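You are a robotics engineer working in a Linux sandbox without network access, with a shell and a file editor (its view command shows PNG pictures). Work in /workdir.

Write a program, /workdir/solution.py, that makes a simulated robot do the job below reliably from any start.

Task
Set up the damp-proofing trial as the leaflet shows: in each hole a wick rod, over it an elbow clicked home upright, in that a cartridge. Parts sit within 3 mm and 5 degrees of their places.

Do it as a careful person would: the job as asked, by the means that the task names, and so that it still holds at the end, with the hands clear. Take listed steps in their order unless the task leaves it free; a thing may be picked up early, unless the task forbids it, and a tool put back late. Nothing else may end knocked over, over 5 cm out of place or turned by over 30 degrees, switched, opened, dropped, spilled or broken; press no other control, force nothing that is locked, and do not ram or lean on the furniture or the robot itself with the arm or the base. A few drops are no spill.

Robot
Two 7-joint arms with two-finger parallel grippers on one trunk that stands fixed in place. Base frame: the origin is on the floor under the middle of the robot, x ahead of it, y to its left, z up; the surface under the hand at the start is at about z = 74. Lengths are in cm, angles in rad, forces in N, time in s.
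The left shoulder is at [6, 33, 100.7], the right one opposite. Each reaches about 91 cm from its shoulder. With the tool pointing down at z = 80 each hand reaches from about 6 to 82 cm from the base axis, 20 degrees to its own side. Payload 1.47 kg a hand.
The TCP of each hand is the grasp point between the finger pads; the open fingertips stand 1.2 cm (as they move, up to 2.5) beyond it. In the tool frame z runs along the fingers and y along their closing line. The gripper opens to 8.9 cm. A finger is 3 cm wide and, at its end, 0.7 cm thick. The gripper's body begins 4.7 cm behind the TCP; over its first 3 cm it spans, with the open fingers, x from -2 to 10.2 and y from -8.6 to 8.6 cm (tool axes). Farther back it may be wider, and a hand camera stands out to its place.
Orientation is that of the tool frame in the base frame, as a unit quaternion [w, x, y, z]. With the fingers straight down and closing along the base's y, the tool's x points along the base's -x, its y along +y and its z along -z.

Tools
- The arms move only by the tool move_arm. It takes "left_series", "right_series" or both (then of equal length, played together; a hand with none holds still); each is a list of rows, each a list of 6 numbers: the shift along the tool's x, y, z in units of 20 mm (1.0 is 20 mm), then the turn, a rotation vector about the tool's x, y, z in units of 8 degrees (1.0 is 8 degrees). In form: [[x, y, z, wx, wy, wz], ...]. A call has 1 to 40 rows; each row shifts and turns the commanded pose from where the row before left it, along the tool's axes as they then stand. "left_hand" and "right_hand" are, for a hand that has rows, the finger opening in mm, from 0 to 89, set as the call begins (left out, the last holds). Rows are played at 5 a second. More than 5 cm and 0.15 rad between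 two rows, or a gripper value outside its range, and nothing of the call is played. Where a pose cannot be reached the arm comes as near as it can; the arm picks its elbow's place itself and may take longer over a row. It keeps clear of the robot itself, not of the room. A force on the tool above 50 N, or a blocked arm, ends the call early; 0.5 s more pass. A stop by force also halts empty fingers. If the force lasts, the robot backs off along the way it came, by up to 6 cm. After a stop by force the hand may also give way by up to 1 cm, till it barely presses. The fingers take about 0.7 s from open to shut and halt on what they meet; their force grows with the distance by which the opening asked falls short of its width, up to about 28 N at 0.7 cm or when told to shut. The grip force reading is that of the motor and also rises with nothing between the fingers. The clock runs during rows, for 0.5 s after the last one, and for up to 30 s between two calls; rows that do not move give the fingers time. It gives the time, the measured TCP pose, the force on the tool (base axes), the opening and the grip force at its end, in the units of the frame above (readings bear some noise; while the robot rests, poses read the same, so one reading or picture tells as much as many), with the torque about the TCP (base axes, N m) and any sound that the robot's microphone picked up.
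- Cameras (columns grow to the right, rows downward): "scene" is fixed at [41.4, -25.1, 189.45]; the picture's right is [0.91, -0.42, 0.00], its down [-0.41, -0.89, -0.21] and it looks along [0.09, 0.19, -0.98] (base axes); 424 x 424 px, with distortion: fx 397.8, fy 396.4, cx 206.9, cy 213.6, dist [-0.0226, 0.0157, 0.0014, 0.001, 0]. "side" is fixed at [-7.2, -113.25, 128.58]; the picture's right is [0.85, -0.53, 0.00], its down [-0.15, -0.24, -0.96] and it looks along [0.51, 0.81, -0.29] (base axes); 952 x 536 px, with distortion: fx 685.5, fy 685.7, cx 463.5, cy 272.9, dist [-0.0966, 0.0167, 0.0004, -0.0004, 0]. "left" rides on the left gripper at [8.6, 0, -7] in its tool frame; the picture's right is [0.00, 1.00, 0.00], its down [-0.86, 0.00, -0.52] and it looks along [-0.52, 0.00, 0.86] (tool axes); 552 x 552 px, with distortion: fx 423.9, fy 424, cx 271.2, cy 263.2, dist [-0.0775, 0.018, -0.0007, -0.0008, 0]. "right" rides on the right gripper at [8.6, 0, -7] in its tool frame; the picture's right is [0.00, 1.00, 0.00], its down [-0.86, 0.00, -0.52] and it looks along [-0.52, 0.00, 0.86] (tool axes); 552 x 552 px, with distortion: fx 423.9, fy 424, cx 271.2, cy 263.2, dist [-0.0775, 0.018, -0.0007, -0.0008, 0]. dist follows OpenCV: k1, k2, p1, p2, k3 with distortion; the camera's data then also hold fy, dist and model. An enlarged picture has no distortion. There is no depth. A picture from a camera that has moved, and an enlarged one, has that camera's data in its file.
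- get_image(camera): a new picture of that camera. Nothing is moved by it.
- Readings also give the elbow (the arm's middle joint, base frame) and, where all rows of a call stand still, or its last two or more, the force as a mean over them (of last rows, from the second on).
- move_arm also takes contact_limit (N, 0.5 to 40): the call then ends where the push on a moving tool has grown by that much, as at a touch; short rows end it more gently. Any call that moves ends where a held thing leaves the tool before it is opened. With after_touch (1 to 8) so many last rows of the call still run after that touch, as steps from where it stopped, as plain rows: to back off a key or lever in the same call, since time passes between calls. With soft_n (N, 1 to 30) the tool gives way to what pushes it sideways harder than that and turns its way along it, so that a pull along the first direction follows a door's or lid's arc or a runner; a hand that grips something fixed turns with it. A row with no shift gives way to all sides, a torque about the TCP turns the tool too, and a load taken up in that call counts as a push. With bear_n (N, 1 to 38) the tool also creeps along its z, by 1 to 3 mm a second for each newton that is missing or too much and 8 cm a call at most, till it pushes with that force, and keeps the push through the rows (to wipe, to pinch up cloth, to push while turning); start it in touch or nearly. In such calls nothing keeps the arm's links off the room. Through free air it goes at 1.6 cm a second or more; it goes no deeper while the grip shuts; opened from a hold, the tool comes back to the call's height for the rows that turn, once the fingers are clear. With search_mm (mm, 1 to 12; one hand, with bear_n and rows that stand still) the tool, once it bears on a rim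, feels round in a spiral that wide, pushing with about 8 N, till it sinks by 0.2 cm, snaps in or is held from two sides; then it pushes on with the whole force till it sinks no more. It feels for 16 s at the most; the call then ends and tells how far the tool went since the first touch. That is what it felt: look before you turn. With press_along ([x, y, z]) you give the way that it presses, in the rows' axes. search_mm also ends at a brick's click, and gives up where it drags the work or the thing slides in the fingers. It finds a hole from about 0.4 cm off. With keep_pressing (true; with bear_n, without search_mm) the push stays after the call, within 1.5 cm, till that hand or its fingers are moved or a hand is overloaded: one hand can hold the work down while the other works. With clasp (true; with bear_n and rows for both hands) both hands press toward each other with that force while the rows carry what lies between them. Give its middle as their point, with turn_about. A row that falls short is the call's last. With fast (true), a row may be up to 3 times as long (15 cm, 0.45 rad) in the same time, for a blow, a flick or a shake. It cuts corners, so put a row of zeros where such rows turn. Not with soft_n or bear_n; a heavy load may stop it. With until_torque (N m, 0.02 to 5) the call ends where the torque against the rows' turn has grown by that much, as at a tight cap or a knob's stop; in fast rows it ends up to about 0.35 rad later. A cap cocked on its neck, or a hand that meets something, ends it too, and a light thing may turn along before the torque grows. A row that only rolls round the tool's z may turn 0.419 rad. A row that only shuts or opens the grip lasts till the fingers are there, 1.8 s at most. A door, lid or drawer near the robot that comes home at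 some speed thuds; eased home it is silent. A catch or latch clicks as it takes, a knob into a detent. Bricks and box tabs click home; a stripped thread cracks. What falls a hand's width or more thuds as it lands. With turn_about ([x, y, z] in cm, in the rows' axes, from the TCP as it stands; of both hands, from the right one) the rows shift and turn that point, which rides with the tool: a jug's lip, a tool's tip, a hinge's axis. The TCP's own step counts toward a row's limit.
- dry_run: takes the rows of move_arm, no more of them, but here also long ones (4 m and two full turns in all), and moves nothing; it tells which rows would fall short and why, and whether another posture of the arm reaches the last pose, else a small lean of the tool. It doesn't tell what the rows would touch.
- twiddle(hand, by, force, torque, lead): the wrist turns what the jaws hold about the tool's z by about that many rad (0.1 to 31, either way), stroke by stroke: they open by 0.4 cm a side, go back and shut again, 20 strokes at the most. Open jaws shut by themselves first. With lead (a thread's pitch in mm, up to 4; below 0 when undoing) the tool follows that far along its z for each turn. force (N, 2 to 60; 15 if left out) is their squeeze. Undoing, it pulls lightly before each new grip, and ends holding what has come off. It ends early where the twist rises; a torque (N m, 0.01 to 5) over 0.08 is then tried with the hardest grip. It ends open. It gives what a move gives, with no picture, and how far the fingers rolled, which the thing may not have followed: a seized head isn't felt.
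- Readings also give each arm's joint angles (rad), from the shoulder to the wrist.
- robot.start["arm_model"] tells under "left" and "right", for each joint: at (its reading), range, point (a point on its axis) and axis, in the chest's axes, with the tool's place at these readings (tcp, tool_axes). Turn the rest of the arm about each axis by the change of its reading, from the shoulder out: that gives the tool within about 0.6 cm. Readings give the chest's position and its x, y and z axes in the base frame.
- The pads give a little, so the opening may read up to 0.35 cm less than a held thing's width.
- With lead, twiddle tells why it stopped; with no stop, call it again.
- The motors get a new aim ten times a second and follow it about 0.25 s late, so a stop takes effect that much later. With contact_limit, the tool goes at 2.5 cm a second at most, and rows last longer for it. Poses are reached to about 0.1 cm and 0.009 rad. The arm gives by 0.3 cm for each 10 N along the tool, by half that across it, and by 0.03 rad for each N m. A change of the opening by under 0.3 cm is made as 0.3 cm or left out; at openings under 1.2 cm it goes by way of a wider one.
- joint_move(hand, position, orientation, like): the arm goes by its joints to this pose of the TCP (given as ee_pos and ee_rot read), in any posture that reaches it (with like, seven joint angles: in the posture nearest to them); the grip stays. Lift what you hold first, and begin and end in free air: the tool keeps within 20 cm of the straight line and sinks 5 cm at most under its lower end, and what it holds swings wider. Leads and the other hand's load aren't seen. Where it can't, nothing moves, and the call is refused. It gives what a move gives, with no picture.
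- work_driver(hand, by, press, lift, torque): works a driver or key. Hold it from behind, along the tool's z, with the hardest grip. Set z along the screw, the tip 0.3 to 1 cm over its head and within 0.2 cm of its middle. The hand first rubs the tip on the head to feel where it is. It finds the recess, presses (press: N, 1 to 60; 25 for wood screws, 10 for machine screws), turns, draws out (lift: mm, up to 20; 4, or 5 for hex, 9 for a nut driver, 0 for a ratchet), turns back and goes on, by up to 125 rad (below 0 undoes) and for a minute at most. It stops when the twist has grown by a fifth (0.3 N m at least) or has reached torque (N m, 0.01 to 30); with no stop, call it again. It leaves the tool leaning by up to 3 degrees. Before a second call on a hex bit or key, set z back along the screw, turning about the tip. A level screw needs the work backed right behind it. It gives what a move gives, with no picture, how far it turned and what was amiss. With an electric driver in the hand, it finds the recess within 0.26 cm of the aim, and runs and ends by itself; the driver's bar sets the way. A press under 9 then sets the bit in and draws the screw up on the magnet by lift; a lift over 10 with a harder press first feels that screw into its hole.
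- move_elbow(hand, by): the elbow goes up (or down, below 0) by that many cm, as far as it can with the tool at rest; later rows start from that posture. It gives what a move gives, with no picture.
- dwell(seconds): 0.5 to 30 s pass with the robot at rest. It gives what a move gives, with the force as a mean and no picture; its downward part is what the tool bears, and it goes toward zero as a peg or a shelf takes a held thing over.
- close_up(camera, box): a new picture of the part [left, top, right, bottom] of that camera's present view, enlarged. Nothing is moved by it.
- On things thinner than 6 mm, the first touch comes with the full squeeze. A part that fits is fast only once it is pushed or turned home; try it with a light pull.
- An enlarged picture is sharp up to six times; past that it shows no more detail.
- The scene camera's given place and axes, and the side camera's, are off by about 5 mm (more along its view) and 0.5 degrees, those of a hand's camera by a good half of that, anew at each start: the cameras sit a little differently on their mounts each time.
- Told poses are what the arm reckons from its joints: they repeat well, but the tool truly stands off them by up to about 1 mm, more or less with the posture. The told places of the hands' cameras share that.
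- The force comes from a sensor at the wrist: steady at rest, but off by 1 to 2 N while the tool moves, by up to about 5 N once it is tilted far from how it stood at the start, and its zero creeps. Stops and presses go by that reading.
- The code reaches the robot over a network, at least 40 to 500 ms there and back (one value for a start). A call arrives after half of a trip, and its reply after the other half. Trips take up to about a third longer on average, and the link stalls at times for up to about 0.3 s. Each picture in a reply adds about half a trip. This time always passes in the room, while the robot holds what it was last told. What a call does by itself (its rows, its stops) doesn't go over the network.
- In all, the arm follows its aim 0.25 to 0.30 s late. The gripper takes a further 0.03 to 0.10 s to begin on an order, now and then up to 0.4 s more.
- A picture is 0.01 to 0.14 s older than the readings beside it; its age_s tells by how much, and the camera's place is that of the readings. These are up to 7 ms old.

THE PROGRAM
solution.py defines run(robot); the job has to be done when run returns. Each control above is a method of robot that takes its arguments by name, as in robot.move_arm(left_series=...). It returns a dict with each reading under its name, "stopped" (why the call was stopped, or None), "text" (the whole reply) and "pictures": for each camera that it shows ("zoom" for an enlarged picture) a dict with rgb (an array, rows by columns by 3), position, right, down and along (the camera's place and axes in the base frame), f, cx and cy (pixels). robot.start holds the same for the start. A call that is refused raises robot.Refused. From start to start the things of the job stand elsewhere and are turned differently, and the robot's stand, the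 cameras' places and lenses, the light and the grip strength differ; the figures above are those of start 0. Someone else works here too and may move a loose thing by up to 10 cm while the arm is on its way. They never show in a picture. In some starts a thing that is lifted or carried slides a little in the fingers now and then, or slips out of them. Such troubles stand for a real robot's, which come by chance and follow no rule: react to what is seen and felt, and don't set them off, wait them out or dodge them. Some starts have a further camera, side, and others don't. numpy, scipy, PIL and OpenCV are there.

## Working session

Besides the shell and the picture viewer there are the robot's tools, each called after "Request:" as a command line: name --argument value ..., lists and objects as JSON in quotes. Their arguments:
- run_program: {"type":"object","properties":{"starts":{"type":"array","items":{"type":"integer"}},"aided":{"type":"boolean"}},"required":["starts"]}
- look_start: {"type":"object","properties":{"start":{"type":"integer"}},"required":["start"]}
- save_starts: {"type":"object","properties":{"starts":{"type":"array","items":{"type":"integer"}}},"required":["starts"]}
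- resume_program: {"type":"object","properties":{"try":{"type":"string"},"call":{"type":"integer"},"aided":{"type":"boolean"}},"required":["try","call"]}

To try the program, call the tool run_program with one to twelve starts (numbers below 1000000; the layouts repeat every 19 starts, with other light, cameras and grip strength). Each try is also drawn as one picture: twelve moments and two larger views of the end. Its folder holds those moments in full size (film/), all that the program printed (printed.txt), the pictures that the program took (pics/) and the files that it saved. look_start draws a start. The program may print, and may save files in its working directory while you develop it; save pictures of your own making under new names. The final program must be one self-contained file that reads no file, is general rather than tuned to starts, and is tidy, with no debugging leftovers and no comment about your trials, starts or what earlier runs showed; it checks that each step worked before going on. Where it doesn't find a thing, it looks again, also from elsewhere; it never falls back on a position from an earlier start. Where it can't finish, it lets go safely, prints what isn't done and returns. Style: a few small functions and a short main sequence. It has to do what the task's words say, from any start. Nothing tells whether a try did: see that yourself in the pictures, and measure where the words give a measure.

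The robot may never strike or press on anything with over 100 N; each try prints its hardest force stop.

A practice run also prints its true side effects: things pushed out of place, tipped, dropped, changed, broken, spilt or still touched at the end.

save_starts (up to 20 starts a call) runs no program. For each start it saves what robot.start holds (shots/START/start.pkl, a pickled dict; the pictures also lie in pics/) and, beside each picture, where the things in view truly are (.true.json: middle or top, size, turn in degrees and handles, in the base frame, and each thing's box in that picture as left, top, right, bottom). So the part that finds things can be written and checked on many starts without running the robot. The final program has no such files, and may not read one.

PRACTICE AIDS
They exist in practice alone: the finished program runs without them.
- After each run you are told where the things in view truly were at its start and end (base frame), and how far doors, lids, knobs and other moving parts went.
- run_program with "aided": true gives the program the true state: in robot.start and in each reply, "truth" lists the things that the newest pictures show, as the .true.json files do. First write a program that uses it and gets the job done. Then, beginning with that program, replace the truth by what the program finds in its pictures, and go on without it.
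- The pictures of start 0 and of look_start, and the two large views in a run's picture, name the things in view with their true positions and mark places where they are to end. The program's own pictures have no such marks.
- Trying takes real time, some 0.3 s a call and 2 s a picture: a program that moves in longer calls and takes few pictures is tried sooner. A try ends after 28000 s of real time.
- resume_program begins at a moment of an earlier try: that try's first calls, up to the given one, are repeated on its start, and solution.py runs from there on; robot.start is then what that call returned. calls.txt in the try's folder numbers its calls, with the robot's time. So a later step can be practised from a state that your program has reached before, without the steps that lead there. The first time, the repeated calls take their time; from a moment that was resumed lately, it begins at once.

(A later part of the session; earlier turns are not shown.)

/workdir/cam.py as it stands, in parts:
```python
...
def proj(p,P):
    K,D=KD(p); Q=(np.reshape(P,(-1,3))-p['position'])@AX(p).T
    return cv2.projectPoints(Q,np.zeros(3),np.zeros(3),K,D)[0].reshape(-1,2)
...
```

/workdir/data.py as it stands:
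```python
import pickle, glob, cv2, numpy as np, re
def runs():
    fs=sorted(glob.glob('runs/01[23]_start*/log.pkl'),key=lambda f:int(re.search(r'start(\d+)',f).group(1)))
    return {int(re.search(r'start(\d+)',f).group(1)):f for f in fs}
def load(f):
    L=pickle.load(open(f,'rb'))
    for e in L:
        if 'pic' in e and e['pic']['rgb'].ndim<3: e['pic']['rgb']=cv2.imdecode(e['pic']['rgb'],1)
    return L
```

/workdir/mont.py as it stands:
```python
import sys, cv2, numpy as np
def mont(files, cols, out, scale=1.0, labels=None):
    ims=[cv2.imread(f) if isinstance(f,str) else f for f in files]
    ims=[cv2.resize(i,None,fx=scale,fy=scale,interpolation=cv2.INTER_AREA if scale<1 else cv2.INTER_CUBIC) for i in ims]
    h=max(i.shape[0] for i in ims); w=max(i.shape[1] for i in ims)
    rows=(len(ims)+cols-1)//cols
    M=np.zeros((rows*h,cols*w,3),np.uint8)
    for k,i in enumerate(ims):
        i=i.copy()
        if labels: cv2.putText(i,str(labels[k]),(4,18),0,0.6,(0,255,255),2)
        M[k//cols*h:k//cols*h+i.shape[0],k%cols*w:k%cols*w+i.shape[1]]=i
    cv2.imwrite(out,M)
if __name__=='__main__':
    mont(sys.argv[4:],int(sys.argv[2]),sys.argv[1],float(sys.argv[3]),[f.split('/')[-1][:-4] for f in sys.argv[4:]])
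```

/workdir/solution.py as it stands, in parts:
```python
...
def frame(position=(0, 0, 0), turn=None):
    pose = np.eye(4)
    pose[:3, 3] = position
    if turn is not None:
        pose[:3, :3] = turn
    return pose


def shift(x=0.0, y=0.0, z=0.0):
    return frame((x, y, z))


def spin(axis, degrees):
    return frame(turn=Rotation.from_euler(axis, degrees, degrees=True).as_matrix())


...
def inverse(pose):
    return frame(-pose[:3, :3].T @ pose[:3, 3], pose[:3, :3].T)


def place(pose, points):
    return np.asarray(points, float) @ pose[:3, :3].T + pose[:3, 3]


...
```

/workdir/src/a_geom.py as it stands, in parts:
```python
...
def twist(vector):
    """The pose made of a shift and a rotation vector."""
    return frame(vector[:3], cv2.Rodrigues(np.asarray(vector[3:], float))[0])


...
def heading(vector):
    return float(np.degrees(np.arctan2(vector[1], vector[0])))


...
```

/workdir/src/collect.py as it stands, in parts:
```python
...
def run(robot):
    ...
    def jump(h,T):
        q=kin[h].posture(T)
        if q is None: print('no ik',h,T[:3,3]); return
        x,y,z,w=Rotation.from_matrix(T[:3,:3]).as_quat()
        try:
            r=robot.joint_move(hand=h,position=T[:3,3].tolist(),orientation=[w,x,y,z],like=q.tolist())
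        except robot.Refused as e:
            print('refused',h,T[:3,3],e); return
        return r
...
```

View /workdir/v/a.png

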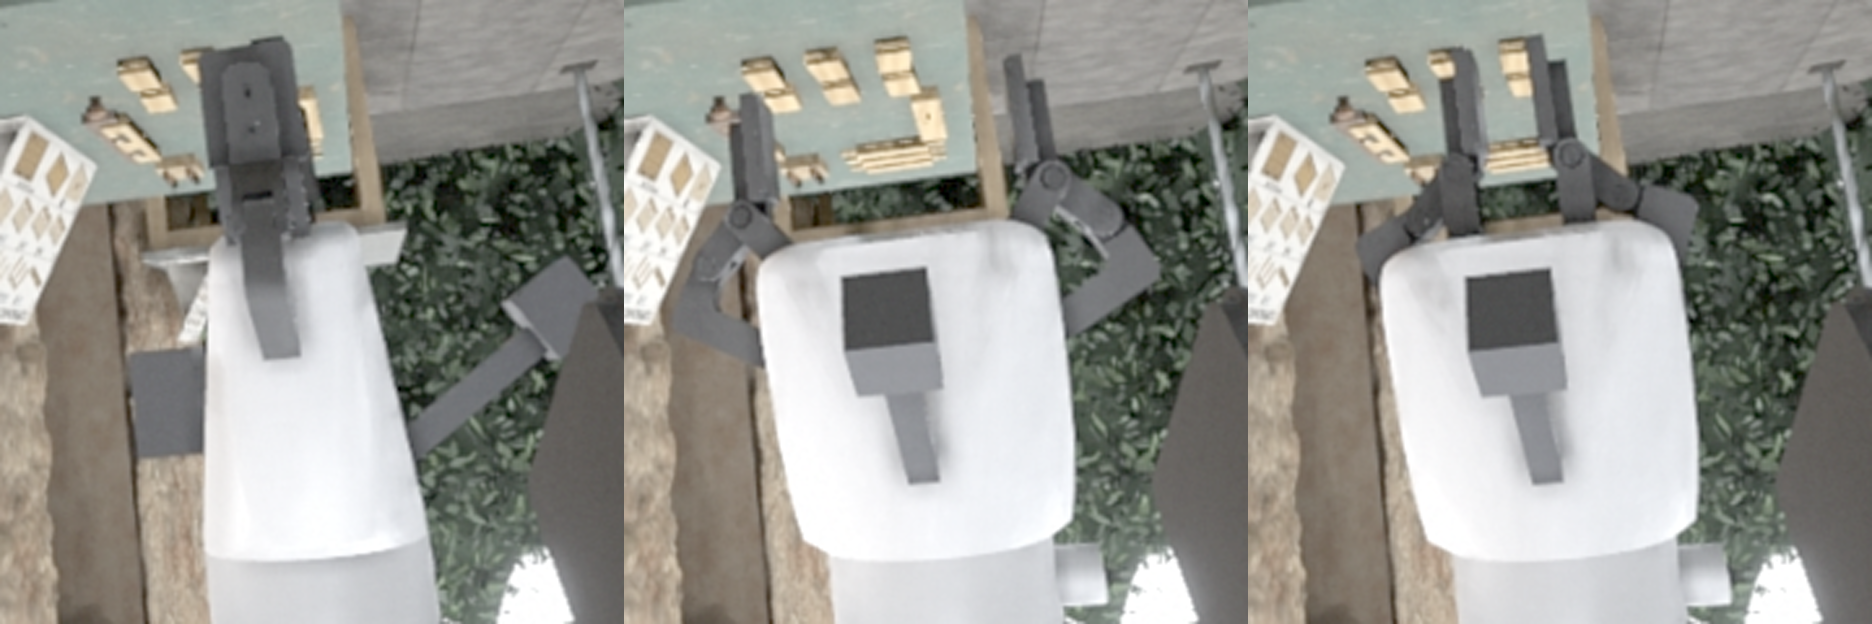

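```bash
cd /workdir
cat > src/b_shapes.py <<'EOF'


# ---------------------------------------------------------------- shapes

class Solid:
    """A convex piece of a shape: its corners, and the box or cylinder that wraps them."""

    def __init__(self, pose, corners, half, radius, colour):
        self.pose, self.half, self.radius, self.colour = pose, np.array(half), radius, colour
        self.corners = place(pose, corners)

    def gap(self, points):
        """Distance of points from the solid, below zero inside it."""
        beyond = np.abs(place(inverse(self.pose), points)) - self.half
        across = np.hypot(*np.maximum(beyond[:, :2], 0).T) + np.minimum(beyond[:, :2].max(1), 0) - self.radius
        outside = np.hypot(np.maximum(across, 0), np.maximum(beyond[:, 2], 0))
        return outside + np.minimum(np.maximum(across, beyond[:, 2]), 0)

    def skin(self, step):
        """Points spread over the surface."""
        spans = [np.linspace(-h, h, int(np.ceil(2 * h / step)) + 1) for h in self.half]
        if self.radius:
            local = [(*(self.radius * way), z) for way in circle(8) for z in spans[2]]
        else:
            local = [p for p in itertools.product(*spans) if np.any(np.abs(p) >= self.half)]
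        return place(self.pose, local)


def circle(count):
    turns = np.linspace(0, 2 * np.pi, count, endpoint=False)
    return np.c_[np.cos(turns), np.sin(turns)]


def box(xs, ys, zs, colour=None):
    spans = np.array([xs, ys, zs], float)
    half = np.abs(spans[:, 1] - spans[:, 0]) / 2
    return Solid(frame(spans.mean(1)), half * list(itertools.product((-1, 1), repeat=3)), half, 0, colour)


def drum(pose, profile, colour):
    """A turned solid about the pose's z; the profile lists heights with their radii."""
    low, high = profile[0][0], profile[-1][0]
    corners = [(*(radius * way), z - (low + high) / 2) for z, radius in profile for way in circle(40)]
    radius = max(radius for _, radius in profile)
    return Solid(pose @ shift(z=(low + high) / 2), corners, (0, 0, (high - low) / 2), radius, colour)


ALONG_X = spin("y", 90)
ROD = [drum(ALONG_X, [(-5.7, 0.45), (-5.55, 0.6), (5.55, 0.6), (5.7, 0.45)], "pale")]
ELBOW = [box((-1.2, 4.7), (-1.175, 1.175), (-1.175, 1.175), "blue"),
         drum(ALONG_X, [(4.7, 0.95), (5.95, 0.95)], "blue"),
         drum(frame(), [(1.175, 1.35), (3.925, 1.35)], "blue")]
CARTRIDGE = [drum(frame(), [(0, 0.72), (0.4, 1.0), (3.3, 1.0)], "red"),
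             drum(frame(), [(3.3, 1.1), (4.3, 2.1), (14.2, 2.1), (14.5, 1.8)], "label")]
REST = [box((-4, 4), (-11.5, 11.5), (0, 0.7), "wood"),
        box((-3.9, -2.9), (-11.5, 11.5), (0.7, 1.9), "wood"),
        box((2.9, 3.9), (-11.5, 11.5), (0.7, 1.9), "wood")]
RACK = [box((-16.5, 16.5), (-3, 3), (0, 2.8), "wood")]
WALL = [box((0, 10.25), (-26.5, 26.5), (0, 14), "red")]


def fingertip(gap):
    """How far the fingertips stand beyond the TCP."""
    return np.sqrt(5.5 ** 2 - (gap / 2 - 0.9) ** 2) - 3.0


def finger_shape(gap, layers):
    """Both fingers from layers of half width, thickness and span back from the tip."""
    tip = fingertip(gap)
    return [box((-half, half), (side * gap / 2, side * (gap / 2 + thick)), (tip - far, tip - near), "dark")
            for side in (-1, 1) for half, thick, near, far in layers]


def hand_shape(gap):
    layers = [(1.5, 0.75, 0, 4.3), (0.95, 1.25, 0.8, 4.3), (1.7, 1.9, 3.6, 8), (1.7, 3.5, 4.4, 8), (1.2, 5.1, 5.3, 10)]
    return finger_shape(gap, layers)
EOF
cat > build.py <<'EOF'
import sys,glob
def text(extra=()):
    return ''.join(open(f).read() for f in sorted(glob.glob('/workdir/src/[a-z]_*.py'))+list(extra))
def module(extra=()):
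    import types
    t=text(extra); open('/tmp/sol_mod.py','w').write(t)
    m=types.ModuleType('sol'); exec(compile(t,'/tmp/sol_mod.py','exec'),m.__dict__); return m
if __name__=='__main__':
    open('/workdir/solution.py','w').write(text(sys.argv[1:]))
EOF
cat > t3.py <<'EOF'
import data, build, cv2, numpy as np, cam
S=build.module(); np.set_printoptions(precision=2,suppress=True)
def tpose(t):
    n=t['name']; c=np.array(t['centre'])
    if n=='wick rod': return S.ROD,S.frame(c)@S.spin('z',t['yaw']+90)
    if n=='feed elbow': return S.ELBOW,S.frame(c)@S.spin('z',t['yaw']+90)@S.shift(-2.3,0,-1.35)
    if n=='fluid cartridge' and t['tilt']<5: return S.CARTRIDGE,S.frame(c-(0,0,7.25))
    if n.startswith('cartridge b'): return S.RACK,S.frame(c-(0,0,1.4))
    return None,None
stats={}
for s,f in data.runs().items():
    L=data.load(f); tint={}
    for e in L:
        p=e['pic']; b=np.log(cv2.GaussianBlur(p['rgb'],(0,0),1.0).astype(np.float32)+8)
        u=b[...,0]-b[...,1]; v=b[...,2]-b[...,1]; l=b[...,1]
        m=(u<-.08)&(v<.22)&(l>3.9)
        t=np.array([np.median(u[m]),np.median(v[m]),np.median(l[m])]); tint.setdefault(e['hand'],[]).append(t)
        F=np.dstack([u-t[0]-.25,v-t[1]+.03,l-t[2]])
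        stats.setdefault('table',[]).append(F[m][::200])
        if e['tag']!='survey': continue
        for th in e['truth']:
            sh,P=tpose(th)
            if sh is None: continue
            for so in sh:
                uv=cam.proj(p,S.place(P,so.corners))
                if uv.min()<0 or uv[:,0].max()>551 or uv[:,1].max()>330: continue
                M=np.zeros(u.shape,np.uint8); cv2.fillConvexPoly(M,cv2.convexHull(uv.astype(np.int32)),1)
                M=cv2.erode(M,np.ones((9,9)))>0
                stats.setdefault(so.colour,[]).append(F[M][::3])
    print(s,[np.array(tint[h]).T.round(2).tolist() for h in tint][0][:2],np.array(tint['right'])[:,2])
W=450; ims=[]
for k,v in stats.items():
    x=np.vstack(v); print(k,len(x),np.percentile(x,[2,10,50,90,98],axis=0).T.round(2).tolist())
    A=np.histogram2d(-x[:,1],x[:,0],W//3,[[-.8,.8],[-.8,.8]])[0]; B=np.histogram2d(-x[:,2],x[:,0],W//3,[[-1.2,1.6],[-.8,.8]])[0]
    ims.append(cv2.cvtColor(cv2.resize(np.clip(np.log1p(np.vstack([A,B]))*50,0,255).astype(np.uint8),None,fx=2,fy=2),cv2.COLOR_GRAY2BGR))
    for i in (150,450): cv2.line(ims[-1],(0,i if i==150 else 300+int(1.2/2.8*300)),(300,i if i==150 else 300+int(1.2/2.8*300)),(0,0,255))
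    cv2.line(ims[-1],(150,0),(150,600),(0,0,255))
import mont; mont.mont(ims,6,'v/a.png',1,list(stats))
EOF
python3 t3.py
```

```text
19 [[-0.17000000178813934, -0.17000000178813934, -0.18000000715255737, -0.17000000178813934, -0.14000000059604645], [-0.05000000074505806, -0.05000000074505806, -0.05000000074505806, -0.05000000074505806, -0.05999999865889549]] [4.94 4.98 4.81 4.9  4.96]
20 [[-0.17000000178813934, -0.1599999964237213, -0.1599999964237213, -0.15000000596046448, -0.11999999731779099], [0.029999999329447746, 0.019999999552965164, 0.019999999552965164, 0.019999999552965164, 0.009999999776482582]] [4.73 4.61 4.61 4.62 4.62]
21 [[-0.18000000715255737, -0.1899999976158142, -0.1899999976158142, -0.18000000715255737, -0.15000000596046448], [-0.009999999776482582, -0.009999999776482582, -0.009999999776482582, -0.009999999776482582, -0.019999999552965164]] [5.   4.9  4.84 4.86 4.96]
22 [[-0.18000000715255737, -0.17000000178813934, -0.18000000715255737, -0.17000000178813934, -0.15000000596046448], [-0.009999999776482582, -0.009999999776482582, -0.009999999776482582, -0.009999999776482582, -0.019999999552965164]] [5.09 5.02 4.98 4.8  4.8 ]
25 [[-0.20000000298023224, -0.1899999976158142, -0.1899999976158142, -0.1899999976158142, -0.15000000596046448], [-0.009999999776482582, -0.009999999776482582, -0.009999999776482582, -0.009999999776482582, -0.019999999552965164]] [4.87 4.8  4.73 4.93 4.93]
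26 [[-0.2199999988079071, -0.2199999988079071, -0.2199999988079071, -0.20999999344348907, -0.18000000715255737], [0.009999999776482582, 0.009999999776482582, 0.009999999776482582, 0.009999999776482582, 0.0]] [4.62 4.6  4.63 4.56 4.5 ]
27 [[-0.2199999988079071, -0.23000000417232513, -0.2199999988079071, -0.2199999988079071, -0.20000000298023224], [0.09000000357627869, 0.09000000357627869, 0.09000000357627869, 0.10000000149011612, 0.09000000357627869]] [4.91 4.96 4.76 4.8  4.65]
29 [[-0.2199999988079071, -0.20000000298023224, -0.20999999344348907, -0.18000000715255737, -0.17000000178813934], [0.029999999329447746, 0.019999999552965164, 0.029999999329447746, 0.019999999552965164, 0.009999999776482582]] [4.95 4.83 4.91 4.8  4.88]
30 [[-0.20999999344348907, -0.20999999344348907, -0.20000000298023224, -0.20000000298023224, -0.20000000298023224], [-0.009999999776482582, -0.009999999776482582, -0.019999999552965164, -0.009999999776482582, -0.009999999776482582]] [4.72 4.69 4.62 4.62 4.5 ]
31 [[-0.25, -0.2199999988079071, -0.23000000417232513, -0.2199999988079071, -0.1899999976158142], [0.05000000074505806, 0.03999999910593033, 0.03999999910593033, 0.03999999910593033, 0.029999999329447746]] [4.97 4.89 5.04 5.02 4.72]
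33 [[-0.20000000298023224, -0.20999999344348907, -0.20000000298023224, -0.20999999344348907, -0.1599999964237213], [0.019999999552965164, 0.019999999552965164, 0.019999999552965164, 0.019999999552965164, 0.0]] [4.55 4.56 4.58 4.51 4.47]
36 [[-0.18000000715255737, -0.17000000178813934, -0.18000000715255737, -0.1599999964237213, -0.12999999523162842], [0.009999999776482582, 0.0, 0.009999999776482582, 0.0, -0.009999999776482582]] [5.   5.01 4.94 4.85 4.72]
37 [[-0.18000000715255737, -0.1899999976158142, -0.1899999976158142, -0.1899999976158142, -0.15000000596046448], [-0.009999999776482582, -0.009999999776482582, -0.009999999776482582, 0.0, -0.009999999776482582]] [4.82 4.76 4.7  4.8  4.76]
table 69711 [[-0.33, -0.3, -0.25, -0.2, -0.16], [-0.01, 0.01, 0.03, 0.05, 0.07], [-0.56, -0.23, 0.0, 0.09, 0.14]]
blue 58552 [[-0.59, -0.53, -0.39, -0.25, -0.18], [0.29, 0.35, 0.42, 0.51, 0.56], [-1.19, -0.92, -0.32, 0.16, 0.23]]
pale 13383 [[-0.11, -0.08, -0.05, -0.02, 0.02], [-0.09, -0.04, -0.02, 0.04, 0.08], [0.14, 0.46, 0.62, 0.75, 0.79]]
red 5407 [[-0.19, -0.09, -0.07, 0.22, 0.46], [-0.29, -0.12, -0.02, 0.02, 0.16], [-0.88, -0.32, 0.18, 0.49, 0.76]]
label 29626 [[-0.24, -0.12, -0.07, -0.05, -0.04], [-0.04, -0.02, 0.01, 0.07, 0.25], [-0.38, 0.07, 0.63, 0.78, 0.85]]
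```

View /workdir/v/a.png

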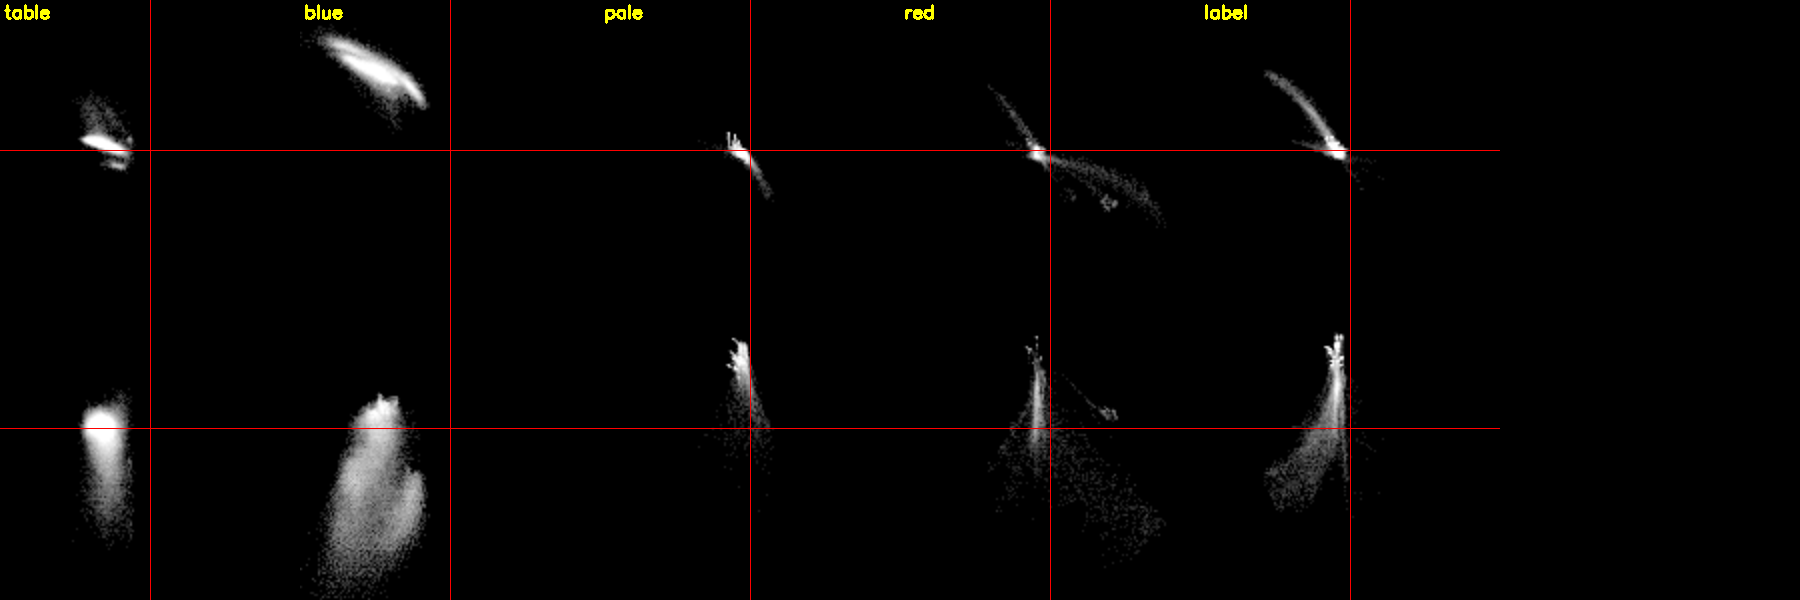

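```bash
cd /workdir && python3 -c "
import cv2,numpy as np,mont,data
ims=[cv2.imread(f'runs/{n}.png') for n in ('003_start0/pics/013_left','003_start0/pics/014_zoom','003_start0/pics/019_zoom','003_start0/pics/024_zoom','002_start0/pics/012_left','002_start0/pics/013_zoom')]
R=data.runs()
ims+= [data.load(R[s])[3]['pic']['rgb'][:,:,::-1] for s in (26,33)]
ims=[cv2.resize((255*(im/255.)**.75).astype(np.uint8),(440,int(440*im.shape[0]/im.shape[1])),interpolation=cv2.INTER_AREA) for im in ims]
mont.mont(ims,4,'v/a.png',1)"
```

```text
(no output)
```

View /workdir/v/a.png

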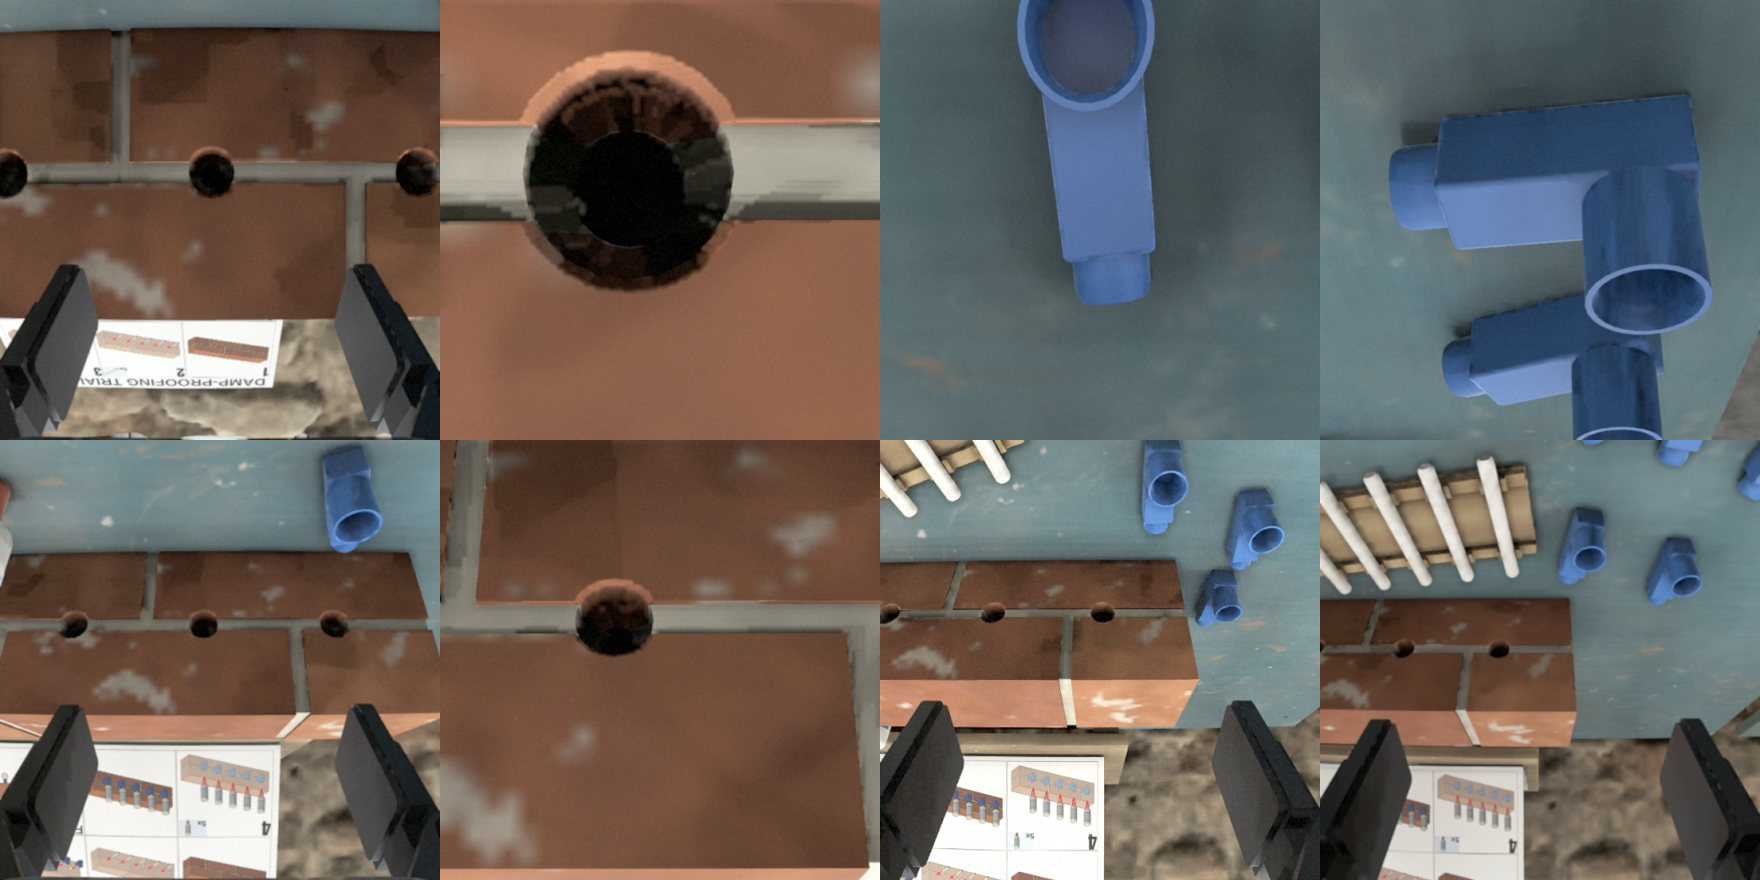

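```bash
cd /workdir && cat > src/c_view.py <<'EOF'


# ---------------------------------------------------------------- pictures

def ramp(values, low, high):
    return np.clip((values - low) / (high - low), 0, 1)


def tones(rgb):
    """Red against green, blue against green, and lightness, all as logarithms."""
    logs = np.log(cv2.GaussianBlur(rgb.astype(np.float32), (0, 0), 0.9) + 8)
    return logs[..., 0] - logs[..., 1], logs[..., 2] - logs[..., 1], logs[..., 1]


def colour_cast(pictures):
    """How a camera tints things, judged by the teal table top."""
    warm, cool, light = tones(np.vstack([picture["rgb"] for picture in pictures]))
    teal = (warm < np.percentile(warm, 15) + 0.06) & (cool < 0.22) & (light > 3.9)
    return np.median(warm[teal]) + 0.2, np.median(cool[teal]) - 0.02


def colour_maps(rgb, cast):
    """For each colour, how well every pixel has it."""
    warm, cool, light = tones(rgb)
    warm, cool = warm - cast[0], cool - cast[1]
    blue, red = ramp(cool, 0.14, 0.28), ramp(warm, 0.2, 0.32)
    teal = ramp(-warm, 0.06, 0.13) * (1 - blue)
    lit = light[(teal > 0.5) & (light > 3.7)]
    light = light - np.percentile(lit if lit.size > 3000 else light, 65)
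    wood = ramp(-cool, 0.12, 0.22) * ramp(light, -0.6, -0.3) * (1 - red)
    grey = (1 - np.maximum(teal, blue)) * ramp(cool, -0.22, -0.12) * (1 - ramp(warm, 0.08, 0.16))
    return {"blue": blue, "red": red, "teal": teal, "wood": wood, "dark": -1.5 * light,
            "pale": grey * ramp(light, -0.3, 0.3), "label": np.maximum(grey * ramp(light, -0.6, -0.3), blue)}


def camera_pose(picture):
    return frame(picture["position"], np.transpose([picture["right"], picture["down"], picture["along"]]))


class View:
    """A picture without distortion, sorted by colour, with the place it was taken from."""

    def __init__(self, picture, pose, cast):
        self.pose = pose
        self.lens = np.array([[picture["f"], 0, picture["cx"]],
                              [0, picture.get("fy", picture["f"]), picture["cy"]], [0, 0, 1]])
        rgb = cv2.undistort(picture["rgb"], self.lens, np.array(picture.get("dist", np.zeros(5)), float))
        self.rgb = cv2.GaussianBlur(rgb.astype(np.float32), (0, 0), 0.7)
        self.colours = colour_maps(rgb, cast)
        self.hidden = np.zeros(rgb.shape[:2], bool)

    def project(self, points):
        local = place(inverse(self.pose), points) @ self.lens.T
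        return local[..., :2] / np.maximum(local[..., 2:], 0.5)

    def spot(self, pixel, height):
        """Where the ray through a pixel meets a level plane."""
        ray = self.pose[:3, :3] @ np.linalg.solve(self.lens, (*pixel, 1))
        return self.pose[:3, 3] + ray * (height - self.pose[2, 3]) / min(ray[2], -0.05)

    def read(self, image, pixels, outside=0):
        """An image's values at an array of pixels."""
        pixels = np.asarray(pixels, np.float32)
        return cv2.remap(np.asarray(image, np.float32), pixels[..., 0], pixels[..., 1], cv2.INTER_LINEAR,
                         borderValue=(outside,) * 3)

    def cover(self, shape, pose, grow=0):
        """The pixels that a shape covers."""
        mask = np.zeros(self.hidden.shape, np.uint8)
        for solid in shape:
            hull = cv2.convexHull(np.round(self.project(place(pose, solid.corners))).astype(np.int32))
            cv2.fillConvexPoly(mask, hull, 1)
            if grow:
                cv2.polylines(mask, [hull], True, 1, 2 * grow)
        return mask > 0

    def outline(self, solid, pose):
        """Points along a solid's outline, with their outward directions in the picture."""
        corners = place(pose, solid.corners)
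        pixels = self.project(corners)
        order = cv2.convexHull(pixels.astype(np.float32), returnPoints=False)[:, 0]
        sides = pixels[np.roll(order, -1)] - pixels[order]
        lengths = np.linalg.norm(sides, axis=1) + 1e-6
        along = np.arange(1.5, lengths.sum(), max(3, lengths.sum() / 500))
        side = np.searchsorted(np.cumsum(lengths), along)
        rest = ((np.cumsum(lengths)[side] - along) / lengths[side])[:, None]
        points = rest * corners[order][side] + (1 - rest) * corners[np.roll(order, -1)][side]
        return points, sides[side][:, ::-1] * (1, -1) / lengths[side, None]

    def edges(self, shape, pose, reach, hidden):
        """For the visible outline points: point, direction, distance to the picture's edge, its strength."""
        steps = np.arange(-reach - 2, reach + 2.1, 0.5)
        found = [np.zeros((0, 7))]
        for solid in shape:
            points, normals = self.outline(solid, pose)
            if not len(points):
                continue
            pixels = self.project(points)[:, None] + steps[:, None] * normals[:, None]
            covered = self.cover([other for other in shape if other is not solid], pose)
            seen = self.read(hidden, pixels, 1)[:, 2 * reach:2 * reach + 9].max(1) < 0.5
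            seen &= self.read(covered, pixels)[:, 2 * reach + 7] < 0.5
            colour, rgb = self.read(self.colours[solid.colour], pixels), self.read(self.rgb, pixels)
            drop = np.clip(colour[:, :-8] - colour[:, 8:], 0, 1) * (self.read(hidden, pixels, 1)[:, 4:-4] < 0.5)
            slope = np.linalg.norm(rgb[:, 5:-3] - rgb[:, 3:-5], axis=2)
            score = drop * slope * np.exp(-(steps[4:-4] / reach) ** 2)
            best = score.argmax(1)
            near = (np.abs(np.arange(score.shape[1]) - best[:, None]) <= 3) * slope ** 3 + 1e-9
            strength = drop[np.arange(len(best)), best] * ramp(slope[np.arange(len(best)), best], 2, 8)
            found.append(np.c_[points, normals, near @ steps[4:-4] / near.sum(1), strength][seen])
        return np.split(np.vstack(found), [3, 5, 6], axis=1)


def fit(shapes, pose, views, freedom, pivot=None, reaches=(10, 6, 4, 3, 3)):
    """Move shapes until their outlines lie on the pictures' edges; gives the pose and the share that does.

    The freedom tells how far they may shift along and turn about the pivot's axes. Views come with hidden pixels.
    """
    pivot = frame(pose[:3, 3]) if pivot is None else pivot
    scale, moved, share = np.r_[freedom[:3], np.radians(freedom[3:])], np.zeros(6), 0.0
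    for reach in reaches:
        now = pivot @ twist(moved * scale) @ inverse(pivot) @ pose
        rows = []
        for (view, hidden), shape in itertools.product(views, shapes):
            points, normals, offsets, strengths = view.edges(shape, now, reach, hidden)
            local = place(inverse(view.pose), points)
            pull = np.c_[normals, -np.sum(normals * local[:, :2], 1) / local[:, 2]] * view.lens[0, 0] / local[:, 2:]
            pull = pull @ view.pose[:3, :3].T @ pivot[:3, :3]
            rows.append(np.c_[pull, np.cross(place(inverse(pivot), points), pull), offsets, strengths])
        rows = np.vstack(rows)
        if len(rows) < 10:
            return pose, 0.0
        slopes, offsets, strengths = rows[:, :6] * scale, rows[:, 6], rows[:, 7]
        step = np.zeros(6)
        for width in np.geomspace(reach, reach / 4, 6):
            weighted = slopes.T * strengths / (1 + ((offsets - slopes @ step) / width) ** 2) ** 2 / reach
            step = np.linalg.solve(weighted @ slopes + np.eye(6), weighted @ offsets - moved)
        moved += step
        share = float(np.mean((np.abs(offsets - slopes @ step) < 2) & (strengths > 0.25)))
    return pivot @ twist(moved * scale) @ inverse(pivot) @ pose, share
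EOF
cat > dbg.py <<'EOF'
import cv2, numpy as np
def draw(S,view,items,scale=1,gamma=.8,reach=3):
    im=np.ascontiguousarray((255*(view.rgb[:,:,::-1]/255.)**gamma).astype(np.uint8))
    im=cv2.resize(im,None,fx=scale,fy=scale,interpolation=cv2.INTER_CUBIC)
    for it in items:
        shape,pose=it[:2]
        p,n,o,s=view.edges(shape,pose,reach,it[2] if len(it)>2 else view.hidden)
        if not len(p): continue
        uv=view.project(p)
        for a,oo,ss in zip(uv,o[:,0],s[:,0]):
            cv2.circle(im,tuple(((a+.5)*scale-.5).round().astype(int)),max(0,scale//2),(0,255,0) if abs(oo)<1 and ss>.25 else (0,255,255) if abs(oo)<2 and ss>.25 else (0,0,255),-1)
    return im
def toolpose(S,e):
    w,x,y,z=e['rot']; return S.frame(e['pos'],S.Rotation.from_quat([x,y,z,w]).as_matrix())
EOF
cat > t4.py <<'EOF'
import data, build, cv2, numpy as np, dbg, mont
S=build.module(); np.set_printoptions(precision=2,suppress=True)
R=data.runs(); ims=[]
for s in (21,27,33):
    L=data.load(R[s])
    for k in (6,9,2):
        e=L[k]; cast=S.colour_cast([x['pic'] for x in L if x['hand']==e['hand']][:2])
        v=S.View(e['pic'],S.camera_pose(e['pic']),cast); c=v.colours
        im=sum(c[n][...,None]*np.array(col) for n,col in dict(blue=(255,0,0),red=(0,0,255),teal=(0,110,0),wood=(0,200,255),pale=(155,155,155)).items())+((c['label']-c['blue'])[...,None]*100)
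        ims.append(np.clip(im,0,255).astype(np.uint8))
        print(np.array(cast))
mont.mont(ims,5,'v/a.png',0.65)
EOF
python3 t4.py
```

```text
[ 0.02 -0.03]
[ 0.02 -0.03]
[ 0.   -0.02]
[-0.02  0.01]
[-0.02  0.01]
[-0.04  0.08]
[ 0.08 -0.07]
[ 0.08 -0.07]
[-0.02  0.  ]
```

View /workdir/v/a.png

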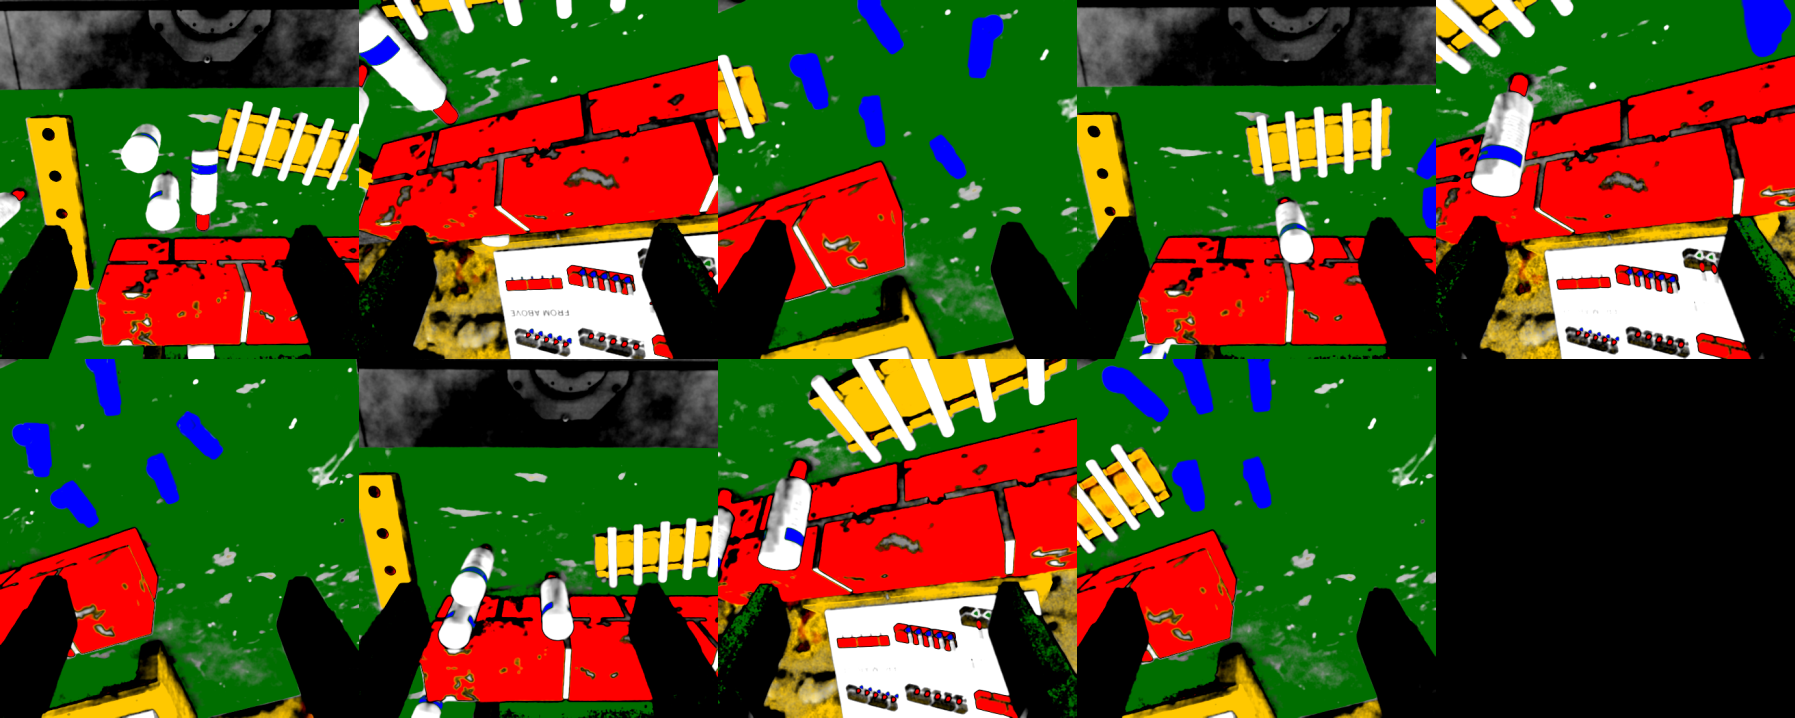

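```bash
cd /workdir && cat > t5.py <<'EOF'
import data, build, cv2, numpy as np, dbg, mont, pickle, itertools
S=build.module(); np.set_printoptions(precision=2,suppress=True,linewidth=200)
TABLE=74.
def tpose(t):
    n=t['name']; c=np.array(t['centre'])
    if n=='wick rod': return S.ROD,S.frame(c)@S.spin('z',t['yaw']+90)
    if n=='feed elbow': return S.ELBOW,S.frame(c)@S.spin('z',t['yaw']+90)@S.shift(-2.3,0,-1.35)
    if n=='fluid cartridge' and t['tilt']<5: return S.CARTRIDGE,S.frame(c-(0,0,7.25)+(0,0,.05))
    return None,None
def rough_wall(views):
    xs,ys=np.meshgrid(np.arange(10,111.),np.arange(-75,76.),indexing='ij')
    votes=[]
    for height in (TABLE+1,TABLE+13.5):
        points=np.dstack([xs,ys,xs*0+height])
        total=sum(v.read((v.colours['red']-v.colours['teal'])*~v.hidden,v.project(points)) for v in views)
        votes.append(np.clip(total,-1,1))
    votes=np.minimum(*votes).astype(np.float32); best=(-1e9,)
    for yaw in range(-45,46,3):
        stamp=np.zeros((61,61),np.float32)
        c=S.place(S.spin('z',yaw),[(-5,-26,0),(5,-26,0),(5,26,0),(-5,26,0)])
        cv2.fillConvexPoly(stamp,np.round(c[:,1::-1]+30).astype(np.int32),1)
        sc=cv2.filter2D(votes,-1,stamp/stamp.sum(),borderType=cv2.BORDER_CONSTANT); i=np.unravel_index(sc.argmax(),sc.shape)
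        best=max(best,(sc[i],xs[i],ys[i],yaw))
    return S.shift(best[1],best[2],TABLE)@S.spin('z',best[3])@S.shift(-5.125),best[0]
def camfit(items,prior=(.3,.3,.3,.3,.3,.3)):
    scale=np.r_[prior[:3],np.radians(prior[3:])]; moved=np.zeros(6); base={id(v):v.pose.copy() for v,_,_,_ in items}
    for reach in (14,8,5,3,3):
        rows=[]
        for v,shape,pose,hid in items:
            v.pose=base[id(v)]@S.twist(moved*scale)
            p,n,o,s=v.edges(shape,pose,reach,hid); l=S.place(S.inverse(v.pose),p)
            pull=np.c_[n,-np.sum(n*l[:,:2],1)/l[:,2]]*v.lens[0,0]/l[:,2:]
            rows.append(np.c_[-pull,-np.cross(l,pull),o,s])
        rows=np.vstack(rows); sl,o,s=rows[:,:6]*scale,rows[:,6],rows[:,7]; step=np.zeros(6)
        for w in np.geomspace(reach,reach/3,6):
            W=sl.T*s/(1+((o-sl@step)/w)**2)**2/20
            step=np.linalg.solve(W@sl+np.eye(6),W@o-moved)
        moved+=step
    for v,_,_,_ in items: v.pose=base[id(v)]@S.twist(moved*scale)
    return moved*scale
if __name__=='__main__':
  out={}
  for s,f in data.runs().items():
    L=data.load(f)
    for h in ('left','right'):
        E=[e for e in L if e['hand']==h]; cast=S.colour_cast([e['pic'] for e in E[:2]])
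        for e in E:
            e['v']=v=S.View(e['pic'],S.camera_pose(e['pic']),cast); v.hidden=v.cover(S.hand_shape(e['gap']),dbg.toolpose(S,e),14)
    W0,sc=rough_wall([e['v'] for e in L if e['tag']=='survey'])
    W,q=S.fit([S.WALL],W0,[(e['v'],e['v'].hidden) for e in L],(3,3,.01,.01,.01,5),reaches=(20,12,8,5,3))
    print(s,W0[:2,3],S.heading(W0[:3,0]).__round__(1),round(float(sc),2),'->',W[:3,3],round(S.heading(W[:3,0]),2),round(q,2),end=' ')
    Wt=S.shift(round((W[0,3]-.875)/5)*5+.875,round((W[1,3]-3.5)/5)*5+3.5,74)
    for h in ('left','right'):
        items=[]
        for e in L:
            if e['hand']!=h: continue
            v=e['v']; items.append((v,S.WALL,Wt,v.hidden))
            for t in e['truth']:
                sh,P=tpose(t)
                if sh is not None and P[0,3]<Wt[0,3] and (S.inverse(v.pose)@P)[2,3]>10: items.append((v,sh,P,v.hidden))
        xi=camfit(items); out[s,h]=xi; print(h,xi[:3],np.degrees(xi[3:]),end=' ')
    out[s,'wall']=Wt; print()
    if s==21: mont.mont([dbg.draw(S,e['v'],[(S.WALL,Wt)]+[tpose(t) for t in e['truth'] if tpose(t)[0]]) for e in [L[i] for i in (1,2,3,6,8,9)]],3,'v/a.png',1.1)
  pickle.dump(out,open('v/cal.pkl','wb'))
  X=np.array([v for k,v in out.items() if k[1]!='wall']); X[:,3:]=np.degrees(X[:,3:]); print(X.mean(0),X.std(0))
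EOF
time python3 t5.py
```

```text
19 [60.88  5.  ] 0.0 0.85 -> [60.28  4.23 73.99] -0.13 0.54 left [-0.06  0.33  0.11] [-0.16 -0.14  0.11] right [0.16 0.13 0.62] [-0.31  0.11 -0.13] 
20 [50.88 13.  ] 0.0 0.87 -> [51.   12.13 74.  ] 0.33 0.62 left [ 0.12 -0.01  0.22] [-0.04 -0.21 -0.12] right [-0.13 -0.03 -0.  ] [ 0.11 -0.26 -0.25] 
21 [55.88  4.  ] 0.0 0.88 -> [56.02  3.86 74.01] 0.08 0.66 left [ 0.15 -0.04 -0.55] [-0.02 -0.2  -0.24] right [-0.19 -0.06 -0.01] [0.08 0.12 0.18] 
22 [60.88 14.  ] 0.0 0.83 -> [60.9  14.18 74.  ] -0.47 0.56 left [-0.06  0.02 -0.03] [ 0.08 -0.05 -0.21] right [ 0.12  0.32 -0.21] [-0.08 -0.01 -0.16] 
25 [50.88  2.  ] 0.0 0.88 -> [50.83  1.86 73.99] -0.06 0.54 left [0.09 0.17 0.18] [ 0.16 -0.14  0.02] right [ 0.11 -0.09  0.73] [-0.08 -0.15  0.05] 
26 [50.88  2.  ] 0.0 0.86 -> [50.35  1.61 73.99] 0.27 0.61 left [0.22 0.4  0.12] [-0.19  0.3   0.14] right [0.19 0.54 0.25] [ 0.13 -0.07 -0.31] 
27 [55.88 -3.  ] 0.0 0.84 -> [55.51 -3.16 74.  ] 0.4 0.61 left [-0.06  0.15 -0.34] [-0.42  0.04 -0.31] right [0.03 0.23 0.27] [-0.02 -0.13 -0.16] 
29 [60.88 18.  ] 0.0 0.82 -> [60.73 17.16 73.99] 0.12 0.64 left [-0.32  0.26 -0.02] [ 0.07 -0.11 -0.03] right [-0.09 -0.   -0.15] [-0.1   0.15 -0.05] 
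30 [45.88  0.  ] 0.0 0.86 -> [45.97 -0.76 74.  ] 1.19 0.45 left [-0.22  0.12  0.08] [-0.23  0.03  0.01] right [-0.01 -0.32 -0.45] [ 0.14 -0.03 -0.08] 
31 [50.88 13.  ] 0.0 0.87 -> [50.89 14.07 74.  ] 0.47 0.44 left [ 0.12 -0.09  0.67] [-0.09  0.06 -0.  ] right [ 0.29  0.   -0.6 ] [ 0.21  0.03 -0.09] 
33 [55.88 -3.  ] 0.0 0.87 -> [56.06 -3.48 74.  ] -0.35 0.62 left [ 0.23 -0.05  0.06] [ 0.16 -0.43  0.22] right [ 0.48 -0.07 -0.49] [-0.03  0.19 -0.04] 
36 [60.88  9.  ] 0.0 0.84 -> [61.15  8.93 74.  ] -0.89 0.48 left [0.1  0.03 0.38] [0.5  0.21 0.22] right [-0.12  0.03 -0.12] [-0.05 -0.07 -0.14] 
37 [55.88 -2.  ] 0.0 0.88 -> [56.15 -3.01 74.  ] 0.71 0.48 left [-0.17  0.02 -0.53] [-0.03 -0.11 -0.1 ] right [-0.05 -0.36 -0.29] [ 0.07 -0.06  0.07] 
[ 0.04  0.06 -0.   -0.01 -0.04 -0.05] [0.18 0.2  0.36 0.18 0.16 0.15]
real	0m26.549s
user	0m26.562s
sys	0m0.524s
```

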